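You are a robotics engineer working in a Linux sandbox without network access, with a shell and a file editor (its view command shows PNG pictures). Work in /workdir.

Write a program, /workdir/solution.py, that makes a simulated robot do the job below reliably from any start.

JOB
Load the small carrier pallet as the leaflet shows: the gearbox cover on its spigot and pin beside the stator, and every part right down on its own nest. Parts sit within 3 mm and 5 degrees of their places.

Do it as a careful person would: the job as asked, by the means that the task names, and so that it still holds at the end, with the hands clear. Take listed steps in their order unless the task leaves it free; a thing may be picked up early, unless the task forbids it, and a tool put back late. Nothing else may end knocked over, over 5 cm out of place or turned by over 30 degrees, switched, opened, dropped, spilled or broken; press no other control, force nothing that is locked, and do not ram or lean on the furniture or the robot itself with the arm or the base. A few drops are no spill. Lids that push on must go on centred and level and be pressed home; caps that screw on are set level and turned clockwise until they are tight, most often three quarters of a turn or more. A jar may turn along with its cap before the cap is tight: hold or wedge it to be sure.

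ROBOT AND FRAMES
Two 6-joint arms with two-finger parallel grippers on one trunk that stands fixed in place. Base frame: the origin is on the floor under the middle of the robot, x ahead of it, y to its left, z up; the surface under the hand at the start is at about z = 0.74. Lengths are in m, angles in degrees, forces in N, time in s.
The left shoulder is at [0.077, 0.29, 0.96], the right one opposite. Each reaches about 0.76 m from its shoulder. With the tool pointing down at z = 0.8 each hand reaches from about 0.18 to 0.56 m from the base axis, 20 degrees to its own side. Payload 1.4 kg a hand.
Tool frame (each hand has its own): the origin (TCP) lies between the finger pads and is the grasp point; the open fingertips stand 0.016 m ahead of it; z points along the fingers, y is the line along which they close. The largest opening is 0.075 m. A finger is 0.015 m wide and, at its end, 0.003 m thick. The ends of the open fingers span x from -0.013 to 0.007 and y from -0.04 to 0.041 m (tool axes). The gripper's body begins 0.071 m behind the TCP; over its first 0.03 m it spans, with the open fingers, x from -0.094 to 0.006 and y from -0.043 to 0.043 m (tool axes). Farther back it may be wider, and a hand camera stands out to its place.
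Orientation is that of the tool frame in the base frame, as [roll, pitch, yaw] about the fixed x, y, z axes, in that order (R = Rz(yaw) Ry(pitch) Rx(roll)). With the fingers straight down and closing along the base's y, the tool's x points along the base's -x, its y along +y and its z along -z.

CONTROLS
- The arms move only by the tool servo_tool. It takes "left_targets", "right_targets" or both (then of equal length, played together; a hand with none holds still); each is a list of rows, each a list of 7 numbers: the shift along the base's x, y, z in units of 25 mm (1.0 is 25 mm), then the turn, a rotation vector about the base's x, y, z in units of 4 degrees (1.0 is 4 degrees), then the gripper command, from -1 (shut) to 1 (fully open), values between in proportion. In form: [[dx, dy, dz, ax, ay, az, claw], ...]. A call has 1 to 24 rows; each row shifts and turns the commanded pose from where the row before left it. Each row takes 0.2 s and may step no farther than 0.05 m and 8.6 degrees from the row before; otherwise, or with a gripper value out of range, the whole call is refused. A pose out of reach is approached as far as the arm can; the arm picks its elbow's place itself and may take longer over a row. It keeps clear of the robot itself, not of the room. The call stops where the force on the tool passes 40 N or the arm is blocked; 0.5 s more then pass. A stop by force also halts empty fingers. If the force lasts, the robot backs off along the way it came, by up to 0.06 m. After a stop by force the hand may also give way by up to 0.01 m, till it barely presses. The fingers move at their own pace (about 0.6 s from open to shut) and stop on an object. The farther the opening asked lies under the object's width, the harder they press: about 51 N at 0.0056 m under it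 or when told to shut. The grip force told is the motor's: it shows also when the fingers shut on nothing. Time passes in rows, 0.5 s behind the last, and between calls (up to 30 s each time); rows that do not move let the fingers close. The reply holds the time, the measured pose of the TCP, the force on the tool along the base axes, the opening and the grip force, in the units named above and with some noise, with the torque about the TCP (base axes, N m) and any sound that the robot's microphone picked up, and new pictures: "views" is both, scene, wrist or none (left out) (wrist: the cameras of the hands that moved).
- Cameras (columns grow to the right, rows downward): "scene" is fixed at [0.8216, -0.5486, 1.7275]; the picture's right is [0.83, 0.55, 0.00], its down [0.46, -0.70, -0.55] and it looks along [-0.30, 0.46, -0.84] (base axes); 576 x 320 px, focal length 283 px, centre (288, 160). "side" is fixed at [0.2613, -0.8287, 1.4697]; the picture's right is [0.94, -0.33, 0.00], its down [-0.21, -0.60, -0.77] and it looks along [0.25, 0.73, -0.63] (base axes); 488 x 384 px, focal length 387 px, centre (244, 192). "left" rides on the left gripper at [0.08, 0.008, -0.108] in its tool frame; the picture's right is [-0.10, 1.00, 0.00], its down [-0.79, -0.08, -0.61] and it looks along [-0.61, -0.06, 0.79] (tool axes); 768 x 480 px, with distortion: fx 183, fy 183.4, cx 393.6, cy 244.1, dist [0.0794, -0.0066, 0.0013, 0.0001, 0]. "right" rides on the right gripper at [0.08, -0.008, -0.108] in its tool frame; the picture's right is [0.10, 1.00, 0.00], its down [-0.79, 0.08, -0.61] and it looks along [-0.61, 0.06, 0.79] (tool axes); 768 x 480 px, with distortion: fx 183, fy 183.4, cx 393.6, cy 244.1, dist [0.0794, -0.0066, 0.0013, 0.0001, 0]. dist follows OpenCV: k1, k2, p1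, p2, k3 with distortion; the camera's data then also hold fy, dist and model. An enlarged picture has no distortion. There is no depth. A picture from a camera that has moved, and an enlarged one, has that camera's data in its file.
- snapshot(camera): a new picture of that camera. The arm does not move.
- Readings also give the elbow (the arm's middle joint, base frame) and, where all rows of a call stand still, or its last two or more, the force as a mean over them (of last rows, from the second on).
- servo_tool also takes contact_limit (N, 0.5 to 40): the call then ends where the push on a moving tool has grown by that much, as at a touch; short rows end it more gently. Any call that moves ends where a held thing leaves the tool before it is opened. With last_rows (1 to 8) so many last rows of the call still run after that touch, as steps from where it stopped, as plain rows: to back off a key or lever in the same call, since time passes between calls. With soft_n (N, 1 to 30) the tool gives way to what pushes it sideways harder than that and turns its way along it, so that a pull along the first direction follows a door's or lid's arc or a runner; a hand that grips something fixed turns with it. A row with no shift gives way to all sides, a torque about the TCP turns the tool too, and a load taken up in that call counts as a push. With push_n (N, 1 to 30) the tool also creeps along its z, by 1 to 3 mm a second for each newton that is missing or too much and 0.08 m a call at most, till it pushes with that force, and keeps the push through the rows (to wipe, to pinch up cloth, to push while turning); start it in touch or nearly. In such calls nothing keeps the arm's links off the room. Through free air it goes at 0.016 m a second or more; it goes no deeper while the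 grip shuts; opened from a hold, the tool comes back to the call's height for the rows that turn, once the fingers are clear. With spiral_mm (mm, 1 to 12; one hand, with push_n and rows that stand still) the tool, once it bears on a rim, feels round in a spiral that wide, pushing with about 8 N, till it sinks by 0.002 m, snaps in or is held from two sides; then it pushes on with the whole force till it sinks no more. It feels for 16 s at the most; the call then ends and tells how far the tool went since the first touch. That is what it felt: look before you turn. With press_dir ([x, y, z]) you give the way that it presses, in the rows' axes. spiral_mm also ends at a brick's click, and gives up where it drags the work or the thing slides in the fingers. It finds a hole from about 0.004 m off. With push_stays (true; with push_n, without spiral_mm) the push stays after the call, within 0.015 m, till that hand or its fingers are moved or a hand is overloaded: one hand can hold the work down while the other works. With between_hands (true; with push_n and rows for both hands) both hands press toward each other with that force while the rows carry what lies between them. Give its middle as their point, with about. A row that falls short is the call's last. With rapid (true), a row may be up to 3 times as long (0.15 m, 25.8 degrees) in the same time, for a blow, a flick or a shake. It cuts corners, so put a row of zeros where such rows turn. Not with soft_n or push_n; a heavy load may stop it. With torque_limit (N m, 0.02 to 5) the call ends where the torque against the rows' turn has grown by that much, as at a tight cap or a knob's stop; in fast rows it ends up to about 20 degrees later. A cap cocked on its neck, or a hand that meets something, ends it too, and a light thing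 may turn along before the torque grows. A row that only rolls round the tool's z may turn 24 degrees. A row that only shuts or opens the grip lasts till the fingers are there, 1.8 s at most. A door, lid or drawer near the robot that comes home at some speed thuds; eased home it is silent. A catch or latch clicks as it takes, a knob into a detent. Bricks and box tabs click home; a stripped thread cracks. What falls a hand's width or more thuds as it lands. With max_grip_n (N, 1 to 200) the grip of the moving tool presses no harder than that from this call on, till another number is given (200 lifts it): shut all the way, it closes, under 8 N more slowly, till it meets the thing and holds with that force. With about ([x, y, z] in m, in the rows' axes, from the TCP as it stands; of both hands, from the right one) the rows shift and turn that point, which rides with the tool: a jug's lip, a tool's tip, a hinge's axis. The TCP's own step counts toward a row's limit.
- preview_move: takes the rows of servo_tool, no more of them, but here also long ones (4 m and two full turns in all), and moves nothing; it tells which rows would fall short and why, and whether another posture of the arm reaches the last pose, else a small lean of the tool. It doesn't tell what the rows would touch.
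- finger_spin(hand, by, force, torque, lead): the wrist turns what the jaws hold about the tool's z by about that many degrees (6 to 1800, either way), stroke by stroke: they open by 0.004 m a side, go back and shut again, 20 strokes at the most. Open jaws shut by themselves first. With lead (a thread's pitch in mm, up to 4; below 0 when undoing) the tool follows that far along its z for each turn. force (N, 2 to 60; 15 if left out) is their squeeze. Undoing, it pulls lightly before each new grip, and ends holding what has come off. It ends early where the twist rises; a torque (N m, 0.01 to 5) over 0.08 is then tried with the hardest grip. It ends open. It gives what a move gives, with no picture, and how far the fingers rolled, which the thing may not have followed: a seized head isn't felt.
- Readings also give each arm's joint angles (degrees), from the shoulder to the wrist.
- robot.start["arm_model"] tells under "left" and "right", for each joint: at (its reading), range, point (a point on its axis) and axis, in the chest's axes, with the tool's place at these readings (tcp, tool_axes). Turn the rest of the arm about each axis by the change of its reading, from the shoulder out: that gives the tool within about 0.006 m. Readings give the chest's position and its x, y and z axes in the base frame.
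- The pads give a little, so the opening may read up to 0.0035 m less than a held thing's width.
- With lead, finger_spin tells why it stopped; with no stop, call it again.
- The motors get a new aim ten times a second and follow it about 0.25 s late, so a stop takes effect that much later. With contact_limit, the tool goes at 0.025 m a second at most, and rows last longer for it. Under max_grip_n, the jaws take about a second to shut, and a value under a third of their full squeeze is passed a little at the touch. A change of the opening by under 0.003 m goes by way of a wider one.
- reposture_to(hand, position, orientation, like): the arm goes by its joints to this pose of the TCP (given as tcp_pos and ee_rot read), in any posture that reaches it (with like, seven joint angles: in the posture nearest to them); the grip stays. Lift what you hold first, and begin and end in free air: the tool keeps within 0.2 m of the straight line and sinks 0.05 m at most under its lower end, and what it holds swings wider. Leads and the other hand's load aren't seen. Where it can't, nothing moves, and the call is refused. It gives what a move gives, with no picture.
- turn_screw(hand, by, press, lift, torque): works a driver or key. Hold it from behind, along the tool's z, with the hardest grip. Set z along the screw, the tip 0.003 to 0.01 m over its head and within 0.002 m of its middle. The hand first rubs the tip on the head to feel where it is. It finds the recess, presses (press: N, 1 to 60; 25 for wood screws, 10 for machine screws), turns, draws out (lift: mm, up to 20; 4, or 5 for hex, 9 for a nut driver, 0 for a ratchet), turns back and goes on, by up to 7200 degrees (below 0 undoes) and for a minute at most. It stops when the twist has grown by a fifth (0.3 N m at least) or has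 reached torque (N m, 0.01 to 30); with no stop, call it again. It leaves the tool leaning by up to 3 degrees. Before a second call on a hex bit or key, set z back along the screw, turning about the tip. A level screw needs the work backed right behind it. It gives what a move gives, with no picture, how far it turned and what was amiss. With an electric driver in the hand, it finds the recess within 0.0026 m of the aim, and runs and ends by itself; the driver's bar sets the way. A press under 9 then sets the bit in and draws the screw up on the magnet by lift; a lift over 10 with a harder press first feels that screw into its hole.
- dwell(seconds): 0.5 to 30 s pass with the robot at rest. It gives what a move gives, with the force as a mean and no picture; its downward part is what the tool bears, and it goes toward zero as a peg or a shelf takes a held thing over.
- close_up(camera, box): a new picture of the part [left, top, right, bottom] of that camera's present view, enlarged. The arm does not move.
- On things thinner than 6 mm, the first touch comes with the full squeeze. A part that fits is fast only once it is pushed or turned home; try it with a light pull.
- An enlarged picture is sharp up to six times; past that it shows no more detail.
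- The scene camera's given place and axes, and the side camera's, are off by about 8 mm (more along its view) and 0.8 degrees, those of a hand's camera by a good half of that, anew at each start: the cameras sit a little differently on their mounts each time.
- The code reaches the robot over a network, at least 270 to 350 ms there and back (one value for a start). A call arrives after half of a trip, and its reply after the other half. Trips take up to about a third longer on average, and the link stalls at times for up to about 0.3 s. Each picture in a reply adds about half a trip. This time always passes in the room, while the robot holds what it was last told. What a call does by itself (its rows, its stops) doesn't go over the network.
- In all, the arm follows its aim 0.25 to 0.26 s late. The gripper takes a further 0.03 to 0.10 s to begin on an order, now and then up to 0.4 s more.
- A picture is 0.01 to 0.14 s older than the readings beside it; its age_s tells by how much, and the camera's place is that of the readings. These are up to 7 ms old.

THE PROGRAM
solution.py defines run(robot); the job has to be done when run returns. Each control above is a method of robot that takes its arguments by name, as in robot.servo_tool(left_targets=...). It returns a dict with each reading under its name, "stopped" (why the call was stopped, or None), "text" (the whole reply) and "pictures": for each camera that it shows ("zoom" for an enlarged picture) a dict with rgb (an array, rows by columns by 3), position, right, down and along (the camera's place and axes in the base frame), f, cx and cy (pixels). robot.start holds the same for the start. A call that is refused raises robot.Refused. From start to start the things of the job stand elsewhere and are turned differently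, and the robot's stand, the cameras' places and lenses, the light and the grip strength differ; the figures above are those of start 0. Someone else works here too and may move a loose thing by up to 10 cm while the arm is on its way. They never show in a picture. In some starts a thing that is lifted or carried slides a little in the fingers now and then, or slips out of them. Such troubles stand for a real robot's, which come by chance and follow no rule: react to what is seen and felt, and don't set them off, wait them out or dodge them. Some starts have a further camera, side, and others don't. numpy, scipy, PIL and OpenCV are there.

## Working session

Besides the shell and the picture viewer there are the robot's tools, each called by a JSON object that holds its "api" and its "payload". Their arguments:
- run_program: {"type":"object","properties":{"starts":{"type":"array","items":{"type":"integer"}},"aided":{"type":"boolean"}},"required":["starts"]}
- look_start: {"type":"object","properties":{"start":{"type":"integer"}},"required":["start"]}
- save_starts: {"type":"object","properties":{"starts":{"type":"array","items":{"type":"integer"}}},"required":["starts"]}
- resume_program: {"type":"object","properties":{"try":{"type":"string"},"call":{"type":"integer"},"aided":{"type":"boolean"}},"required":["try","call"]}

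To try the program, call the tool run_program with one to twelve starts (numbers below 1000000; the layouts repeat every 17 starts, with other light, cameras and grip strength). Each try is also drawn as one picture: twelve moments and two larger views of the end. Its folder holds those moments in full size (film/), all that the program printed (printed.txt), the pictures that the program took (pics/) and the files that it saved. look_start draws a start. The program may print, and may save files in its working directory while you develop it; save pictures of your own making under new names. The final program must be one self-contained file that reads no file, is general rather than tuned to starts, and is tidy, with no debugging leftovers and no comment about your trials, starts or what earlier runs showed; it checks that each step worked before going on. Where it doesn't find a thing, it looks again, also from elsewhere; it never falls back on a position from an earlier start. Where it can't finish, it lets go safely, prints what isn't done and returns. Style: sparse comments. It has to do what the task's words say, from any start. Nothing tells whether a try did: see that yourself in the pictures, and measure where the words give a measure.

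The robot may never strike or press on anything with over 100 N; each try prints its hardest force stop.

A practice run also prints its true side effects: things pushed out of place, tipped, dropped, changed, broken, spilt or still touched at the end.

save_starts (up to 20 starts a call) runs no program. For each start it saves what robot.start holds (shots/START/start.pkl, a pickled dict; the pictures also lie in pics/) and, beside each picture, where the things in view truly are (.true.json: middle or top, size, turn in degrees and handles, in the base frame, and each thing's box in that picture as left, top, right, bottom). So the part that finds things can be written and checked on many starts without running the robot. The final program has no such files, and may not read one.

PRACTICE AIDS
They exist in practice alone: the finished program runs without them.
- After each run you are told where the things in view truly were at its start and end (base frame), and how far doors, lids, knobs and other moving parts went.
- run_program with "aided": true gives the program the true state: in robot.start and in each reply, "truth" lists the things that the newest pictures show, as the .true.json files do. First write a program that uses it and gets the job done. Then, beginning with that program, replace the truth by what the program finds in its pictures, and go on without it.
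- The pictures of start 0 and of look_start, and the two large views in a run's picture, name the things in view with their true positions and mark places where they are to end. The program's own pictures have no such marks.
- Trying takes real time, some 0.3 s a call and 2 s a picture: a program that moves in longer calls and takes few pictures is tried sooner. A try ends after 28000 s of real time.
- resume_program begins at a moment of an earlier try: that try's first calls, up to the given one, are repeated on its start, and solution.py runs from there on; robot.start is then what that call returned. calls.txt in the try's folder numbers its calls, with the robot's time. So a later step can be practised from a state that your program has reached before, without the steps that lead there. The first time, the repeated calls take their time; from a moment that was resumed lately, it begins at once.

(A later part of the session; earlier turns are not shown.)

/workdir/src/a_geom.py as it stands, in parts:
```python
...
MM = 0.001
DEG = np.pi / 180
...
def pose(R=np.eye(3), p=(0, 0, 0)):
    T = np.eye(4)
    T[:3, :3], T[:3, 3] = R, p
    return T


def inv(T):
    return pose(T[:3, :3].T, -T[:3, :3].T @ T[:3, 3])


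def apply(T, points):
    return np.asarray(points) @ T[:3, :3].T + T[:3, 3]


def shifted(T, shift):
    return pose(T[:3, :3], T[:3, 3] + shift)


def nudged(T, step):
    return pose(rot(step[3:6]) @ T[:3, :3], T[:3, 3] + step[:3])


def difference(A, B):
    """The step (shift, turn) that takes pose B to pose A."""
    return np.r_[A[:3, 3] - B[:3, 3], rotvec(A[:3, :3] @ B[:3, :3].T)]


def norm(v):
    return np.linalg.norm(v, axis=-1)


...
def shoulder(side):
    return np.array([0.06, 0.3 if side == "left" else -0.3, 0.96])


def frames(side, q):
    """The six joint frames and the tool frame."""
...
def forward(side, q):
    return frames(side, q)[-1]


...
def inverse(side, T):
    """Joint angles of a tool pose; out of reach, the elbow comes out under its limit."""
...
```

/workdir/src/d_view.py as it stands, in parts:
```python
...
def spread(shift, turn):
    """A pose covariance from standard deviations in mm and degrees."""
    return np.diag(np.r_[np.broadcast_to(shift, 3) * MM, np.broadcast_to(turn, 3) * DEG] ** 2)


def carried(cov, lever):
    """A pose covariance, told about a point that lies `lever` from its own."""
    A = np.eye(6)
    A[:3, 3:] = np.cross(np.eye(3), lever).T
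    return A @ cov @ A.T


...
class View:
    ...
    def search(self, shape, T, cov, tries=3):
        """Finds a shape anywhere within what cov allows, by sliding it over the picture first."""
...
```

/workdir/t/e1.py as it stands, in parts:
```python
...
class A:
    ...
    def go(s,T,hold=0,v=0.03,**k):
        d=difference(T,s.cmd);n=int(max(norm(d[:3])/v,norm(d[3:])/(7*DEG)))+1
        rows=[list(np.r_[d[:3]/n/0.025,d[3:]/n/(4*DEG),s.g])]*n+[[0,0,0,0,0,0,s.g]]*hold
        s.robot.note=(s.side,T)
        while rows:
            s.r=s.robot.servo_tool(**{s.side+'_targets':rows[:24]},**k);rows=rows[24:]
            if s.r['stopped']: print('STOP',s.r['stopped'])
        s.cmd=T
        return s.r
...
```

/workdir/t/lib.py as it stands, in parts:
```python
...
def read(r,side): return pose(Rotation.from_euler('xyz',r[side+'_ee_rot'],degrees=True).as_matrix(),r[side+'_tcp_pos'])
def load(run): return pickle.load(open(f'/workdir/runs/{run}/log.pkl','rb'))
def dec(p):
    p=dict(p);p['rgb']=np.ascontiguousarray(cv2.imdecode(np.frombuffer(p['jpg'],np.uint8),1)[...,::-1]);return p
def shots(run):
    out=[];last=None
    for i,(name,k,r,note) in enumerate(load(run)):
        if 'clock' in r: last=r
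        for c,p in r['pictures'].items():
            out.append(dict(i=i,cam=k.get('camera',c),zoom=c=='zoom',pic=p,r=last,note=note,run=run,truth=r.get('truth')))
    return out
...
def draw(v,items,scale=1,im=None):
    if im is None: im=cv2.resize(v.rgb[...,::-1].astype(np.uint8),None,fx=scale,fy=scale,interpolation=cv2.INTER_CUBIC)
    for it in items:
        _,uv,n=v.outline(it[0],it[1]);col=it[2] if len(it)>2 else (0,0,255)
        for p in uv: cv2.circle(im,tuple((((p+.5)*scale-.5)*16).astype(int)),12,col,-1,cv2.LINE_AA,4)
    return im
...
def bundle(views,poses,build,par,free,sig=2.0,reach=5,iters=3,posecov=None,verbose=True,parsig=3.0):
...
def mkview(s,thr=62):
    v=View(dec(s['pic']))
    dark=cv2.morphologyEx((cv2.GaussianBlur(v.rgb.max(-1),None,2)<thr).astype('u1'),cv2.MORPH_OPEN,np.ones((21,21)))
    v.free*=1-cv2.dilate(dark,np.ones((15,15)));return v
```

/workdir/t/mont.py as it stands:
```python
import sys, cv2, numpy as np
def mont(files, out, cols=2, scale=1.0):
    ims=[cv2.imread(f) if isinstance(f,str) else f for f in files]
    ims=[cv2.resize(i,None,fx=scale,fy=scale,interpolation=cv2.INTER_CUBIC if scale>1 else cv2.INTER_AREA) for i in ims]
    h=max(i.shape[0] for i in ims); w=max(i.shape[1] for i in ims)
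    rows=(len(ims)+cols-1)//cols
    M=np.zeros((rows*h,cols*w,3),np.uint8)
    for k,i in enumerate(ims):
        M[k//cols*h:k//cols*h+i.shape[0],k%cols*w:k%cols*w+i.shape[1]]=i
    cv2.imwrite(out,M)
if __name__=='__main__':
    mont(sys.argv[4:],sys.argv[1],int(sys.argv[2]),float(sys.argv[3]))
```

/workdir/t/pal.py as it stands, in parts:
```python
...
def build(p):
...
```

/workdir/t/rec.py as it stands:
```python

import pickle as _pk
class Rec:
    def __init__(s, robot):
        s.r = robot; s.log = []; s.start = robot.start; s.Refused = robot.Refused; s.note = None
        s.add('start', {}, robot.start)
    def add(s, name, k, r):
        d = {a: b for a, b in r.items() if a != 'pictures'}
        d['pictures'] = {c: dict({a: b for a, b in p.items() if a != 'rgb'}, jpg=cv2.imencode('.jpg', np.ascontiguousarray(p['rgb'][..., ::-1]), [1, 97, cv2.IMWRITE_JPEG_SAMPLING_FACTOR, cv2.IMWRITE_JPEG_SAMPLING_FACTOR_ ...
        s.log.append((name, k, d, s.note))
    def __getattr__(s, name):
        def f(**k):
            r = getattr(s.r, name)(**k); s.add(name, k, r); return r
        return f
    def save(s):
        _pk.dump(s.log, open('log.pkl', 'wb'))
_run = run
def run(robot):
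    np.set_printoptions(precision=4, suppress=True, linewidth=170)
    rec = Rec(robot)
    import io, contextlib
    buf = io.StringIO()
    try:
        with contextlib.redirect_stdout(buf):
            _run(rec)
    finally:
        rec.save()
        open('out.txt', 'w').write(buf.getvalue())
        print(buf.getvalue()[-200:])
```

View /workdir/t/a.png

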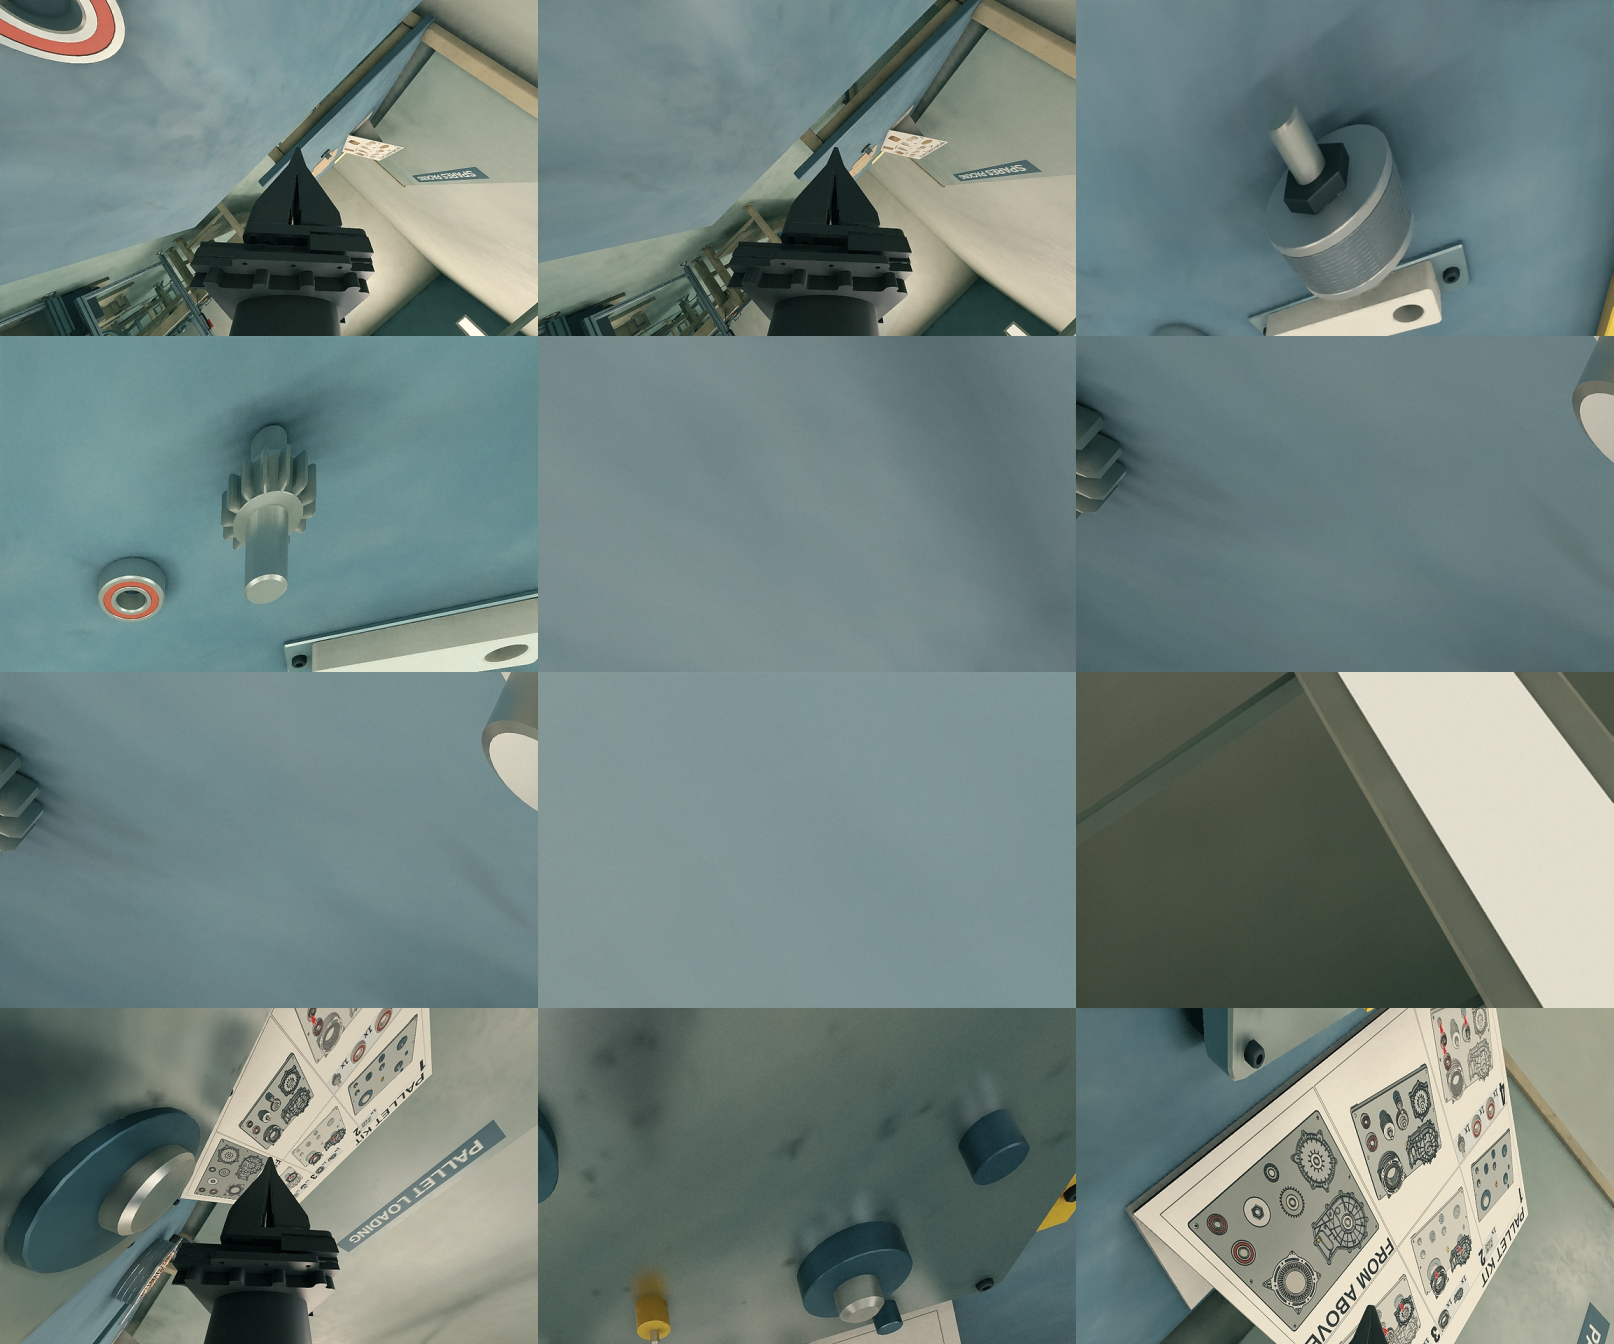

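```bash
cd /workdir; cat > t/an2.py <<'E'
exec(open('/workdir/t/lib.py').read())
good={}
for run in(1,7,11,6):
    n=0;pq=None
    for i,(name,k,r,note) in enumerate(load(f'006_start{run}')):
        if name=='servo_tool':
            side=note[0];d=difference(note[1],read(r,side));q=inverse(side,read(r,side))/DEG
            if norm(d[:3])>0.03 and len(k[side+'_targets'])<24:
                n+=1
                if n<3: print(run,i,d,pq,q,inverse(side,note[1])/DEG,r['stopped'],[l for l in r['text'].split('\n') if not l.startswith(('left_','right_','chest','clock'))])
            pq=q
    print(run,n)
S=[s for r in(1,11,6) for s in shots(f'006_start{r}') if s['zoom'] and s['cam'] in('left','right')]
ims=[]
for n,k in(('finished rotor',2),('pinion shaft',1),('small drive gear',2),('wide sealed bearing',1),('n1',1),('n2',1),('n5',1)):
    L=[s for s in S if isinstance(s['note'],str) and s['note']==n]
    L2=sorted(L,key=lambda s:s['pic']['position'][2])[:k]
    ims+=[dec(s['pic'])['rgb'][...,::-1] for s in L2]
mont(ims,'/workdir/t/a.png',3,0.65)
E
python3 t/an2.py
```

```text
1 34 [-0.241  0.217  0.017  0.215 -0.53  -1.974] [ -5.312  42.486  71.918  70.429  32.234 116.392] [ -5.348  42.528  71.811  70.619  31.807 116.84 ] [ 38.984  -5.096 129.933  54.736  -4.856 -84.972] None ["right joints allow a turn about the tool's z of: [0.0, -240.0]"]
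1 36 [-0.17   0.151  0.01   0.3    0.572  2.486] [ -5.348  42.528  71.811  70.619  31.807 116.84 ] [ -5.371  42.483  71.889  70.772  31.815 116.816] [ 13.142   9.592 116.448  49.58   -0.985 -12.647] None ['right hand out of reach, approached as far as the arm can: row 1 (row 1: joint 6 at its end (1 is at the shoulder); short by 0.006 m and 6.0 degrees)', "right joints allow a turn about the tool's z of: [0.0, -240.0]"]
1 21
7 0
11 46 [ 0.095  0.262  0.015  0.566  0.901 -2.17 ] [-38.178  11.28  119.511  57.57   -8.786 116.169] [-38.149  11.333 119.473  57.892  -8.855 117.184] [ 11.168  10.376 121.168  19.062 -33.839 -44.668] None ['right hand out of reach, approached as far as the arm can: row 1 (row 1: joint 6 at its end (1 is at the shoulder); short by 0.014 m and 7.0 degrees)', "right joints allow a turn about the tool's z of: [0.0, -250.0]"]
11 48 [ 0.059  0.332  0.009 -0.102  0.273 -2.317] [-38.149  11.333 119.473  57.892  -8.855 117.184] [-38.147  11.278 119.54   57.865  -8.871 117.286] [ 36.311  33.369  83.745  61.17   -1.151 -33.854] None ['right hand out of reach, approached as far as the arm can: row 1 (row 1: joint 6 at its end (1 is at the shoulder); short by 0.012 m and 6.0 degrees)', "right joints allow a turn about the tool's z of: [0.0, -250.0]"]
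11 13
6 0
```

View /workdir/t/a.png

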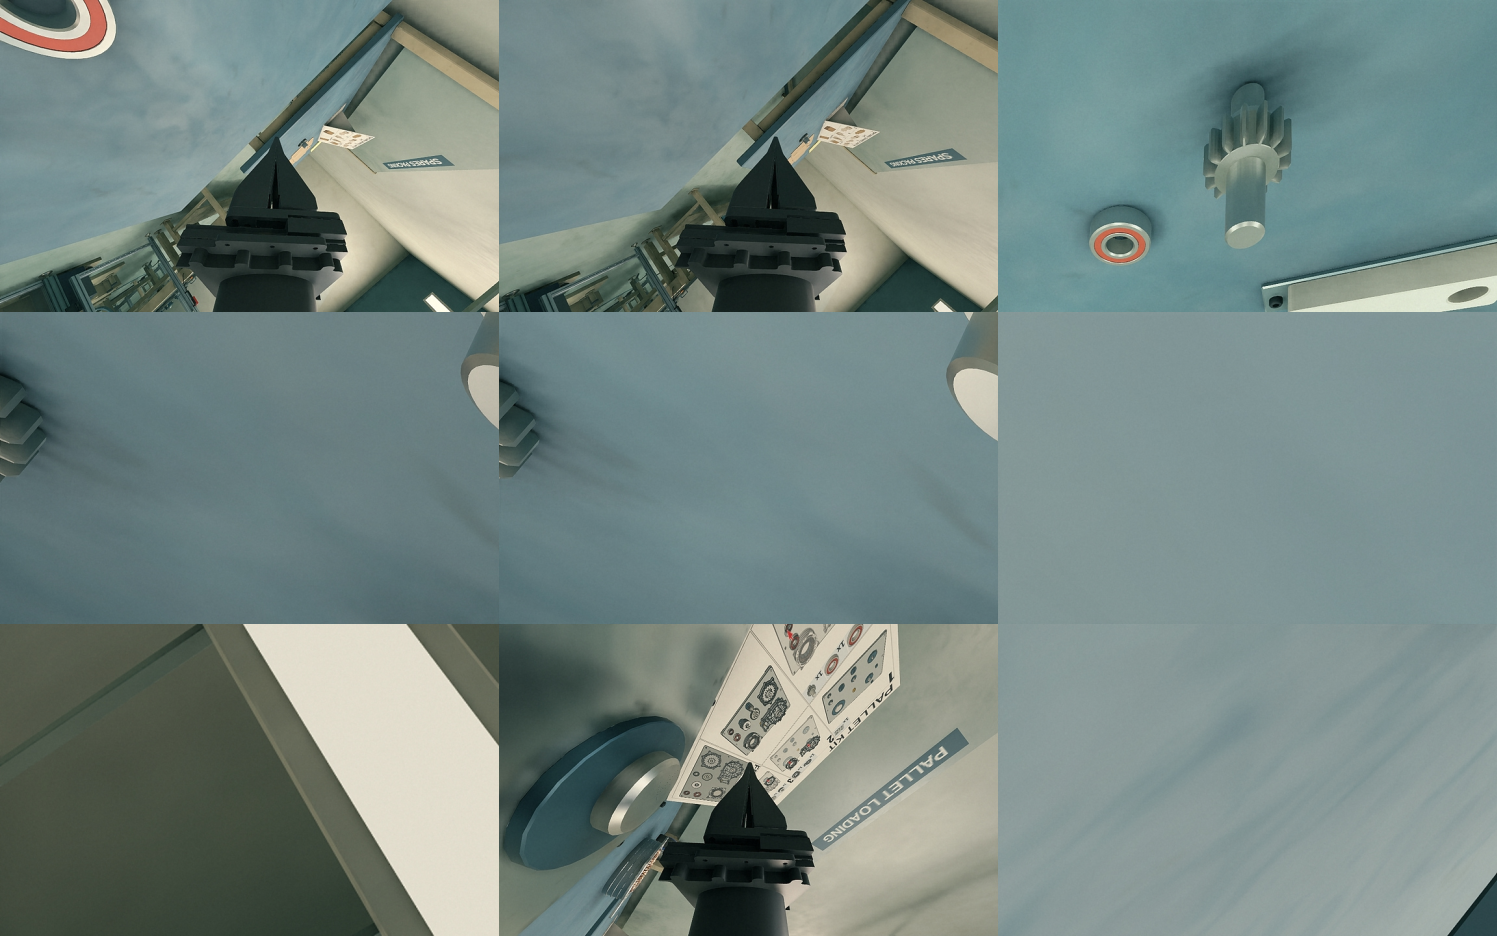

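```bash
cd /workdir; python3 - <<'E'
s=open('t/e1.py').read()
a=s.index("        d=difference(T,s.cmd)");b=s.index("        s.robot.note")
s=s[:a]+'''        q0,q1=inverse(s.side,s.cmd),inverse(s.side,T);n=int(max(norm(T[:3,3]-s.cmd[:3,3])/v,abs(q1-q0).max()/(7*DEG)))+1
        while True:
            P=[forward(s.side,q0+(q1-q0)*i/n) for i in range(n+1)];D=np.array([difference(b,a) for a,b in zip(P,P[1:])])
            if norm(D[:,:3]).max()<0.045 and norm(D[:,3:]).max()<8*DEG: break
            n+=1
        rows=[list(np.r_[d[:3]/0.025,d[3:]/(4*DEG),s.g]) for d in D]+[[0,0,0,0,0,0,s.g]]*hold
'''+s[b:]
open('t/e1.py','w').write(s)
E
cat src/a_geom.py t/e1.py t/e1b.py t/rec.py > solution.py
```

```text
(no output)
```

{"api": "run_program", "payload": {"starts": [11,12], "aided": true}}

```text
start 11: the program ran to its end; ended at 183 s after 103 calls; force stops 0; side effects: none; picture: runs/007_start11/film.png
truly, at the start (base frame, m): small gearbox cover middle [0.623, 0.415, 0.763], turned -105.0 degrees; small wound stator middle [0.662, -0.33, 0.762], turned -93.0 degrees; small end shield middle [0.348, 0.305, 0.756], turned -140.0 degrees; small drive gear middle [0.323, -0.286, 0.753], turned -86.0 degrees; pinion shaft middle [0.389, -0.409, 0.77], turned 176.0 degrees; finished rotor middle [0.366, -0.162, 0.782], turned -56.0 degrees; wide sealed bearing middle [0.417, -0.285, 0.747], turned -39.0 degrees; narrow sealed bearing middle [0.435, -0.482, 0.745], turned 128.0 degrees; small carrier pallet middle [0.57, 0.0, 0.766], turned -90.0 degrees
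truly, at the end (base frame, m): small gearbox cover middle [0.623, 0.415, 0.763], turned -105.0 degrees; small wound stator middle [0.662, -0.33, 0.762], turned -93.0 degrees; small end shield middle [0.348, 0.305, 0.756], turned -140.0 degrees; small drive gear middle [0.323, -0.286, 0.753], turned -86.0 degrees; pinion shaft middle [0.389, -0.409, 0.77], turned 176.0 degrees; finished rotor middle [0.366, -0.162, 0.782], turned -56.0 degrees; wide sealed bearing middle [0.417, -0.285, 0.747], turned -39.0 degrees; narrow sealed bearing middle [0.435, -0.482, 0.745], turned 128.0 degrees

start 12: the program ran to its end; ended at 171 s after 102 calls; force stops 0; side effects: none; picture: runs/007_start12/film.png
truly, at the start (base frame, m): small gearbox cover middle [0.766, 0.403, 0.763], turned -13.0 degrees; small wound stator middle [0.647, -0.331, 0.762], turned -16.0 degrees; small end shield middle [0.501, 0.391, 0.756], turned 59.0 degrees; small drive gear middle [0.317, -0.12, 0.753], turned 159.0 degrees; pinion shaft middle [0.443, -0.344, 0.77], turned 83.0 degrees; finished rotor middle [0.548, -0.18, 0.782], turned -91.0 degrees; wide sealed bearing middle [0.469, -0.42, 0.747], turned -128.0 degrees; narrow sealed bearing middle [0.388, -0.457, 0.745], turned -121.0 degrees; small carrier pallet middle [0.57, 0.05, 0.766], turned -90.0 degrees
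truly, at the end (base frame, m): small gearbox cover middle [0.766, 0.403, 0.763], turned -13.0 degrees; small wound stator middle [0.647, -0.331, 0.762], turned -16.0 degrees; small end shield middle [0.501, 0.391, 0.756], turned 59.0 degrees; small drive gear middle [0.317, -0.12, 0.753], turned 159.0 degrees; pinion shaft middle [0.443, -0.344, 0.77], turned 83.0 degrees; finished rotor middle [0.548, -0.18, 0.782], turned -91.0 degrees; wide sealed bearing middle [0.469, -0.42, 0.747], turned -128.0 degrees; narrow sealed bearing middle [0.388, -0.457, 0.745], turned -121.0 degrees
```

```bash
cd /workdir; cat > t/an2.py <<'E'
exec(open('/workdir/t/lib.py').read())
S=[s for r in('006_start7','006_start6','007_start11','007_start12') for s in shots(r) if s['zoom'] and s['cam'] in('left','right')]
ims=[]
for n,k in(('finished rotor',2),('small drive gear',1),('wide sealed bearing',1),('n1',1),('n2',1),('n4',1),('small end shield',1),('small wound stator',1)):
    L=[s for s in S if isinstance(s['note'],str) and s['note']==n]
    L2=sorted(L,key=lambda s:s['pic']['position'][2])[:k]
    ims+=[dec(s['pic'])['rgb'][...,::-1][:,64:-64] for s in L2]
mont(ims,'/workdir/t/a.png',3,0.8)
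E
python3 t/an2.py
```

```text
(no output)
```

View /workdir/t/a.png

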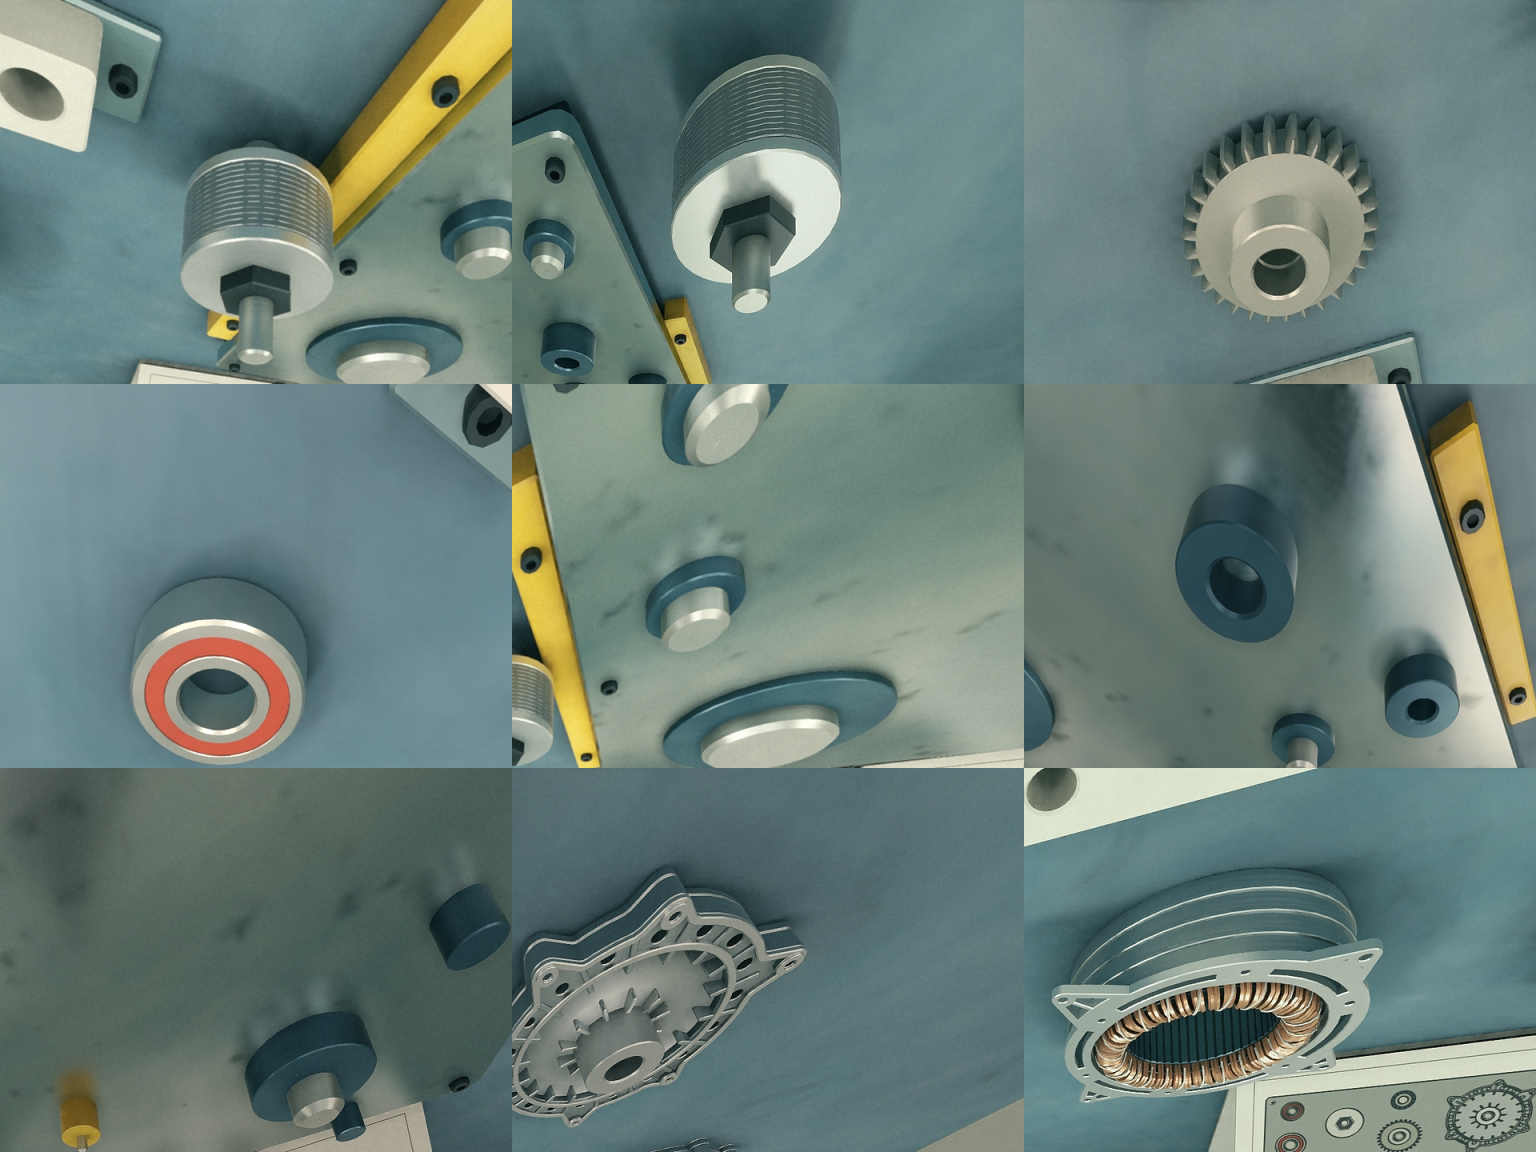

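```bash
cd /workdir; cat > t/pal3.py <<'E'
__name__='x';exec(open('/workdir/t/pal.py').read())
par=pickle.load(open('/workdir/t/palpar.pkl','rb'))
for k in par:
    if k[-1] in'zZ' or k=='z0': par[k]-=4.5
    par[k]/=1.01
for k in'csg': par[k+'_c']=2.3;par[k+'_z']+=2.4
par['p_c']=1;par['p_z']+=1.1
sh=build(par)
meta=pickle.load(open('/workdir/t/palmeta.pkl','rb'))
S={(s['run'],s['i']):s for run in('005_start0','005_start5','005_start11') for s in shots(run) if s['zoom']}
sel=[m for m in meta if S[m[:2]]['pic']['f']>330 and m[3]>.5][1::3][:30];print(len(sel))
V=[mkview(S[m[:2]]) for m in sel];Ts=[shifted(m[2],[0,0,0.0045]) for m in sel]
Ts=[v.search(sh,T,spread(3,0.5)).T for v,T in zip(V,Ts)]
for run,c in(('006_start7',(.57,-.05)),('006_start6',(.57,-.05)),('007_start11',(.57,0)),('007_start12',(.57,.05))):
    for s in shots(run):
        if isinstance(s['note'],str) and len(s['note'])==2:
            v=mkview(s,45);T=pose(p=[*c,.74]);f=v.search(sh,T,carried(spread(7,3),T[:3,3]-v.T[:3,3]));print('%.2f'%f.match,end=' ')
            if f.match>.45: V.append(v);Ts.append(f.T);v.blurred={}
free=[k for k in par if k not in('by','z','A_r','B_r','ch')]
par['z']=20.0
par,ms=bundle(V,Ts,build,par,free,1.3,4,3)
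par,ms=bundle(V,Ts,build,par,free,0.9,3,5)
print({k:round(float(v),2) for k,v in par.items()})
pickle.dump(par,open('/workdir/t/palpar2.pkl','wb'))
mont([draw(V[i],[(build(par),Ts[i])]) for i in(31,36,41,44)],'/workdir/t/a.png',2,1)
E
time python3 t/pal3.py
```

```text
30
0.75 0.75 0.74 0.23 0.74 0.80 0.78 0.78 0.73 0.61 0.79 0.76 0.75 0.81 0.70 0.72 0.76 0.73 0.75 0.66 match 0.734 min 0.63 step 0.91 | match 0.747 min 0.65 step 0.20 | match 0.748 min 0.66 step 0.25 | 
match 0.748 min 0.67 step 0.29 | match 0.750 min 0.66 step 0.14 | match 0.750 min 0.67 step 0.07 | match 0.750 min 0.67 step 0.04 | match 0.750 min 0.67 step 0.03 | 
{'z': 20.0, 'px': 144.73, 'py': 188.63, 'bx': 133.41, 'by': 178.22, 'br': 3.56, 'bz': 23.57, 'rz': 13.81, 'rw': 206.68, 'ri': 190.99, 'rl': 109.8, 'fw': 159.48, 'fi': 145.7, 'fl': 60.4, 'rbx': 84.52, 'rby': 198.72, 'fbx': 152.04, 'fby': 40.04, 'rbz': 17.34, 'ch': 1.98, 'c_x': 68.74, 'c_y': 105.06, 'c_R': 23.77, 'c_Z': 35.21, 'c_r': 9.55, 'c_z': 50.7, 's_x': -74.99, 's_y': 118.1, 's_R': 25.84, 's_Z': 31.24, 's_r': 6.92, 's_z': 43.76, 'g_x': -51.0, 'g_y': 8.11, 'g_R': 15.88, 'g_Z': 27.21, 'g_r': 7.43, 'g_z': 43.67, 'w_x': -49.07, 'w_y': -147.9, 'w_R': 14.87, 'w_Z': 27.32, 'w_r': 9.96, 'w_z': 38.76, 'n_x': -113.01, 'n_y': -147.95, 'n_R': 11.9, 'n_Z': 27.43, 'n_r': 7.46, 'n_z': 36.73, 't_x': 68.68, 't_y': -104.86, 't_R': 47.78, 't_Z': 24.38, 't_r': 28.38, 't_z': 35.79, 'p_x': 44.05, 'p_y': 7.02, 'p_R': 8.72, 'p_Z': 35.3, 'p_r': 2.15, 'p_z': 44.76, 'pc_x': -114.93, 'pc_y': 8.11, 'pc_R': 15.92, 'pc_Z': 34.99, 'pc_r': 6.08, 'rc_x': -82.99, 'rc_y': -69.94, 'rc_R': 17.91, 'rc_Z': 38.98, 'rc_r': 8.08, 'A_x': 125.35, 'A_y': 125.66, 'A_R': 6.77, 'A_Z': 35.09, 'A_r': 0.0, 'B_x': 26.11, 'B_y': 147.81, 'B_R': 6.81, 'B_Z': 35.08, 'B_r': 0.0, 'c_c': 3.01, 's_c':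 1.97, 'g_c': 1.96, 'w_c': 1.99, 'n_c': 1.99, 't_c': 3.01, 'p_c': 2.07, 'z0': -0.18}
real	0m41.648s
user	1m6.986s
sys	0m1.885s
```

View /workdir/t/a.png

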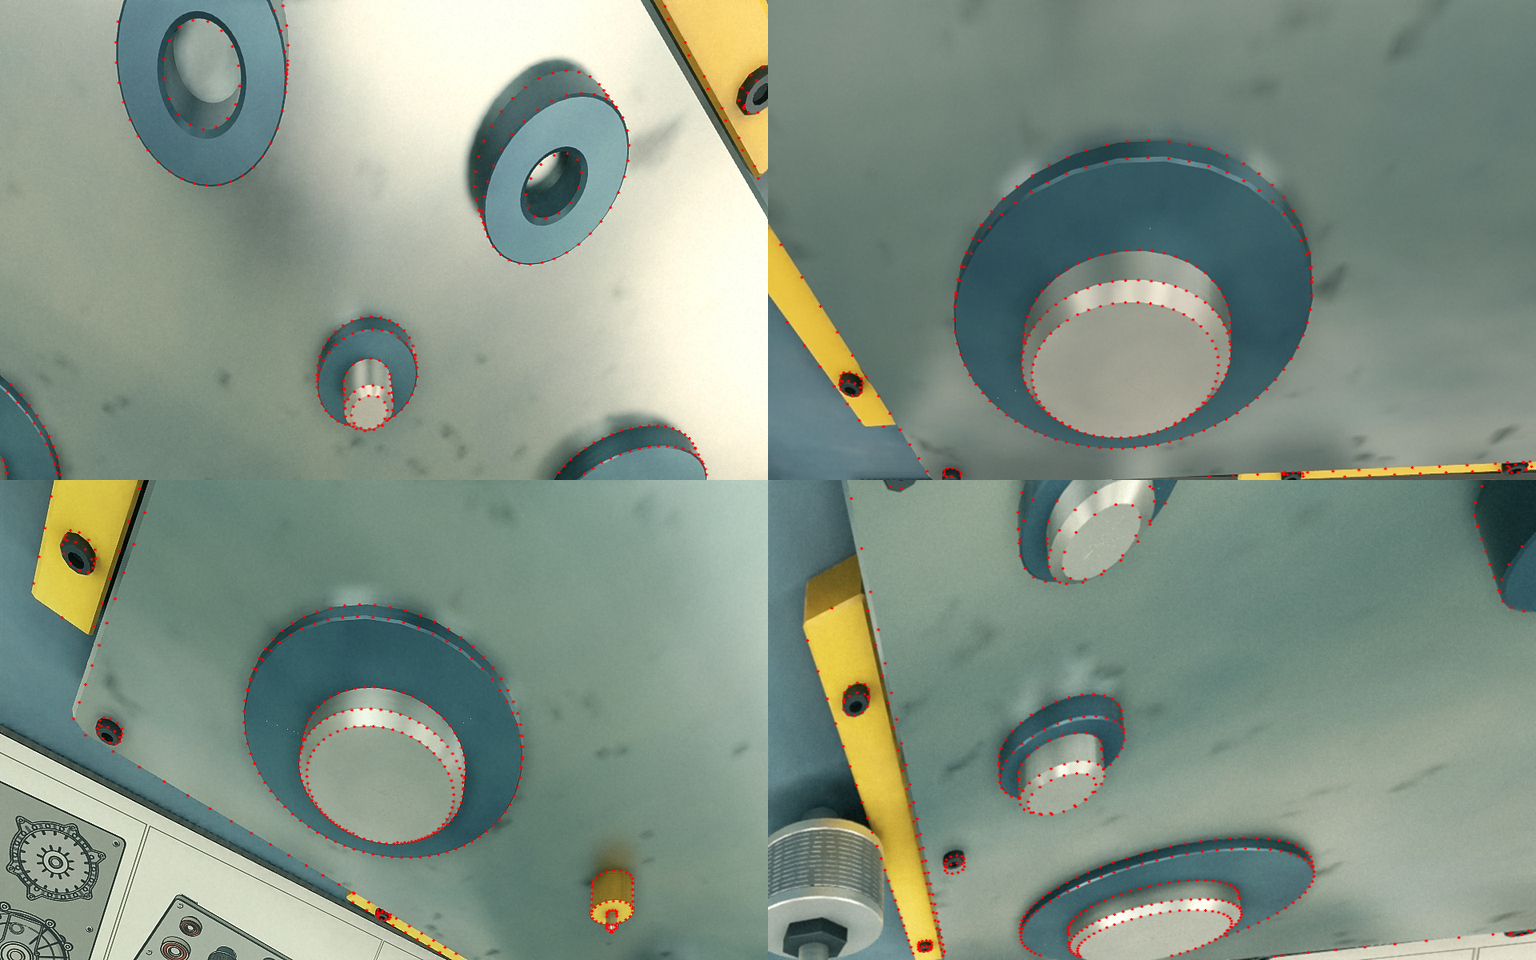

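```bash
cd /workdir; cat > t/cal1.py <<'E'
__name__='x';exec(open('/workdir/t/pal.py').read())
par=pickle.load(open('/workdir/t/palpar2.pkl','rb'));sh=build(par)
meta=pickle.load(open('/workdir/t/palmeta.pkl','rb'))
S={(s['run'],s['i']):s for run in('005_start0','005_start5','005_start11') for s in shots(run) if s['zoom']}
C={'005_start0':(.57,.05),'005_start5':(.57,0),'005_start11':(.57,0)}
out=[]
for m in meta:
    s=S[m[:2]];v=mkview(s);f=v.search(sh,shifted(m[2],[0,0,.0045]),spread(3,.5))
    T=pose(p=[*C[m[0]],.742])@inv(f.T)@v.T
    if s['cam'] in('scene','side'): print(s['cam'],difference(T,v.T)/np.repeat([MM,DEG],3),f.match)
    elif f.match>.55: out.append((m[0],s['cam'],read(s['r'],s['cam']),v.T,T))
pickle.dump(out,open('/workdir/t/cal.pkl','wb'))
E
cat > t/cal2.py <<'E'
exec(open('/workdir/t/lib.py').read())
from scipy.optimize import least_squares
np.set_printoptions(precision=2)
D=pickle.load(open('/workdir/t/cal.pkl','rb'));U=np.repeat([MM,DEG],3)
def gravity(side,q):
    F=frames(side,q);ax=[f[:3,k] for f,k in zip(F,(2,1,1,1,0,2))]
    ms=[(1,1.3,[0,0,.13]),(2,1.0,[-.05,0,.12]),(3,.45,[0,0,.05]),(4,.37,[0,0,.03]),(5,.7,[0,0,.08])]
    tau=np.zeros(6)
    for k,m,c in ms:
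        for j in range(k+1): tau[j]+=np.cross(apply(F[k],c)-F[j][:3,3],[0,0,-9.81*m])@ax[j]
    return tau
for run in('005_start0','005_start5','005_start11'):
  for side in('right','left'):
    d=[x for x in D if x[:2]==(run,side)];mount=inv(d[0][2])@d[0][3]
    Q=[inverse(side,x[3]@inv(mount)) for x in d];G=[gravity(side,q) for q in Q]
    raw=np.array([difference(x[4]@inv(mount),x[3]@inv(mount))/U for x in d])
    print(run,side,len(d),'raw mean',raw.mean(0),'sd',raw.std(0),'mount',mount[:3,3]*1000)
    for nm,n in(('off',12),('flex',16),('base',22),('scale',28)):
        def res(x):
            x=np.r_[x,np.zeros(30)];o=[]
            for e,q,g in zip(d,Q,G):
                qq=q+x[:6]*DEG;qq[1:5]+=x[12:16]*g[1:5]*DEG;qq+=x[22:28]*.01*(q-[0,.5,1.4,1,0,0])
                T=pose(p=shoulder(side))@nudged(np.eye(4),x[16:22]*U)@pose(p=-shoulder(side))@forward(side,qq)@nudged(mount,x[6:12]*U)
                o.append(difference(e[4],T)/U*[1,1,1,4,4,4])
            return np.r_[np.ravel(o),x[:n]*.1]
        x=least_squares(res,np.zeros(n)).x;r=res(x)[:-n].reshape(-1,6)/[1,1,1,4,4,4]
        print('  ',nm,r.std(0),x if nm in('flex',) else x[n-6:] if n>16 else '')
E
python3 t/cal1.py; python3 t/cal2.py
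```

```text
scene [ -5.523   9.661 -18.075  -0.656  -0.99   -0.777] 0.7508750566030721
side [ 1.067  4.705 -1.745  0.063  0.292 -0.417] 0.7197573810918433
scene [10.262 13.402 -5.319  0.57  -0.128 -0.58 ] 0.6834094738006263
side [10.557  1.242 -6.366 -0.206  0.011  0.195] 0.6314697010763852
scene [ 0.027  2.858  0.226 -0.419 -0.162 -0.228] 0.7193522680644914
side [ 2.347  0.325  2.853 -0.168  0.005  0.075] 0.4451459311027383
005_start0 right 20 raw mean [-2.21  6.61  1.9   2.23 -2.11  1.97] sd [1.66 1.69 2.39 0.33 0.71 0.27] mount [  79.57   -8.01 -106.75]
   off [1.34 2.54 2.97 0.38 0.3  0.13] 
   flex [1.01 2.47 1.32 0.3  0.32 0.14] [ 0.46 -3.53  3.16 -2.42 -1.07 -0.97  3.6  -0.63  5.65 -0.39 -0.75 -0.12  0.2  -0.35  1.12  1.59]
   base [0.31 0.43 0.29 0.05 0.04 0.07] [-12.18   0.17  -1.21  -0.15  -1.    -0.27]
   scale [0.28 0.44 0.26 0.05 0.05 0.06] [-0.12  0.59 -0.19 -0.22  1.02  0.08]
005_start0 left 20 raw mean [-5.13 -0.07  1.8  -3.03 -0.51  0.6 ] sd [2.17 2.99 1.95 0.42 0.94 0.63] mount [  80.05    7.67 -109.05]
   off [1.33 1.65 2.21 0.25 0.19 0.15] 
   flex [1.18 1.72 1.17 0.25 0.23 0.16] [ 0.65 -2.95  5.23 -3.08  2.42 -0.26  4.56  0.44 -3.54  0.08  0.14 -0.6   0.15 -0.53  0.97  1.02]
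   base [0.32 0.51 0.3  0.07 0.06 0.1 ] [-6.54  3.23 -0.87  0.22 -0.78  0.4 ]
   scale [0.29 0.48 0.26 0.06 0.05 0.08] [-0.29  1.01 -0.14 -0.31 -0.55  0.08]
005_start5 right 20 raw mean [ 3.45  5.25  3.35 -0.09 -4.33  1.3 ] sd [3.23 3.78 2.5  0.84 0.6  0.38] mount [  79.75   -7.65 -107.18]
   off [1.73 2.91 2.53 0.3  0.22 0.12] 
   flex [1.45 2.97 1.11 0.27 0.29 0.14] [ 1.39 -3.56  5.21 -3.48  1.6  -1.41  2.48 -1.04  5.54  0.57 -0.4   0.52  0.17 -0.64  0.69  1.11]
   base [0.32 0.38 0.3  0.05 0.05 0.11] [-14.26   5.3   -1.43   0.28  -0.44   0.05]
   scale [0.26 0.4  0.3  0.05 0.05 0.09] [-0.23 -0.51 -0.17 -0.25 -0.81  0.03]
005_start5 left 20 raw mean [-2.88  1.21 -4.04 -0.18 -0.85 -1.95] sd [1.77 2.56 1.45 0.52 0.61 0.17] mount [  80.44    7.37 -108.99]
   off [0.74 1.08 1.08 0.29 0.11 0.18] 
   flex [0.63 1.04 0.85 0.31 0.09 0.17] [ 0.16 -0.76  0.8  -1.14  0.75  1.25  6.19  0.52  1.63 -0.24 -0.3   0.93  0.05 -0.03  0.52  1.25]
   base [0.29 0.42 0.26 0.04 0.04 0.07] [-2.79  0.35 -2.1   0.03 -1.44  0.23]
   scale [0.25 0.4  0.28 0.04 0.04 0.07] [-0.04  0.16 -0.2   0.02 -0.68  0.06]
005_start11 right 20 raw mean [-0.89  3.65  4.66 -0.03 -1.96  0.38] sd [1.37 1.26 0.91 0.18 0.12 0.13] mount [  79.85   -7.97 -107.17]
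   off [0.76 1.02 1.38 0.31 0.12 0.14] 
   flex [0.71 1.09 0.71 0.25 0.14 0.13] [ 0.56 -1.9   0.17 -1.4   1.03  0.71  0.09  0.73 -1.14 -0.14 -0.47 -0.88  0.11  0.13  0.33  0.05]
   base [0.3  0.43 0.31 0.05 0.04 0.12] [-4.29  0.47 -1.1   0.18 -1.14  0.1 ]
   scale [0.22 0.39 0.28 0.04 0.04 0.09] [-0.49 -0.48 -0.12 -0.14 -0.4   0.02]
005_start11 left 20 raw mean [ 5.9   6.31 -6.36  2.35  1.3  -1.22] sd [2.13 3.01 1.63 0.59 0.48 0.19] mount [  79.81    6.99 -108.8 ]
   off [0.86 2.98 1.8  0.23 0.18 0.12] 
   flex [0.74 3.03 1.09 0.24 0.24 0.15] [ 0.28  2.46 -5.3   2.05 -0.94  2.6  -3.39  1.34  1.3   0.17  0.23 -0.71 -0.07  0.68 -0.32 -0.9 ]
   base [0.39 0.68 0.3  0.06 0.06 0.09] [12.13 -1.2  -7.09 -0.12 -0.63 -0.12]
   scale [0.35 0.6  0.3  0.05 0.05 0.08] [-0.52 -0.52 -0.12 -0.13 -0.05 -0.09]
```

```bash
cd /workdir; cat > t/an2.py <<'E'
exec(open('/workdir/t/lib.py').read())
S=[s for s in shots('007_start12') if s['zoom'] and s['cam']=='right'][:3]
ims=[]
for s in (S[0],S[2]):
    im=(255*(dec(s['pic'])['rgb'][...,::-1]/255)**.55).astype('u1');print(s['r']['right_width'],{k:v for k,v in s['pic'].items() if k in('f','cx','cy')});ims.append(im)
mont(ims,'/workdir/t/a.png',1,1.5)
E
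python3 t/an2.py
```

```text
0.0749 {'f': 577.1, 'cx': 379.9, 'cy': 184.7}
0.0 {'f': 577.1, 'cx': 379.9, 'cy': 184.7}
```

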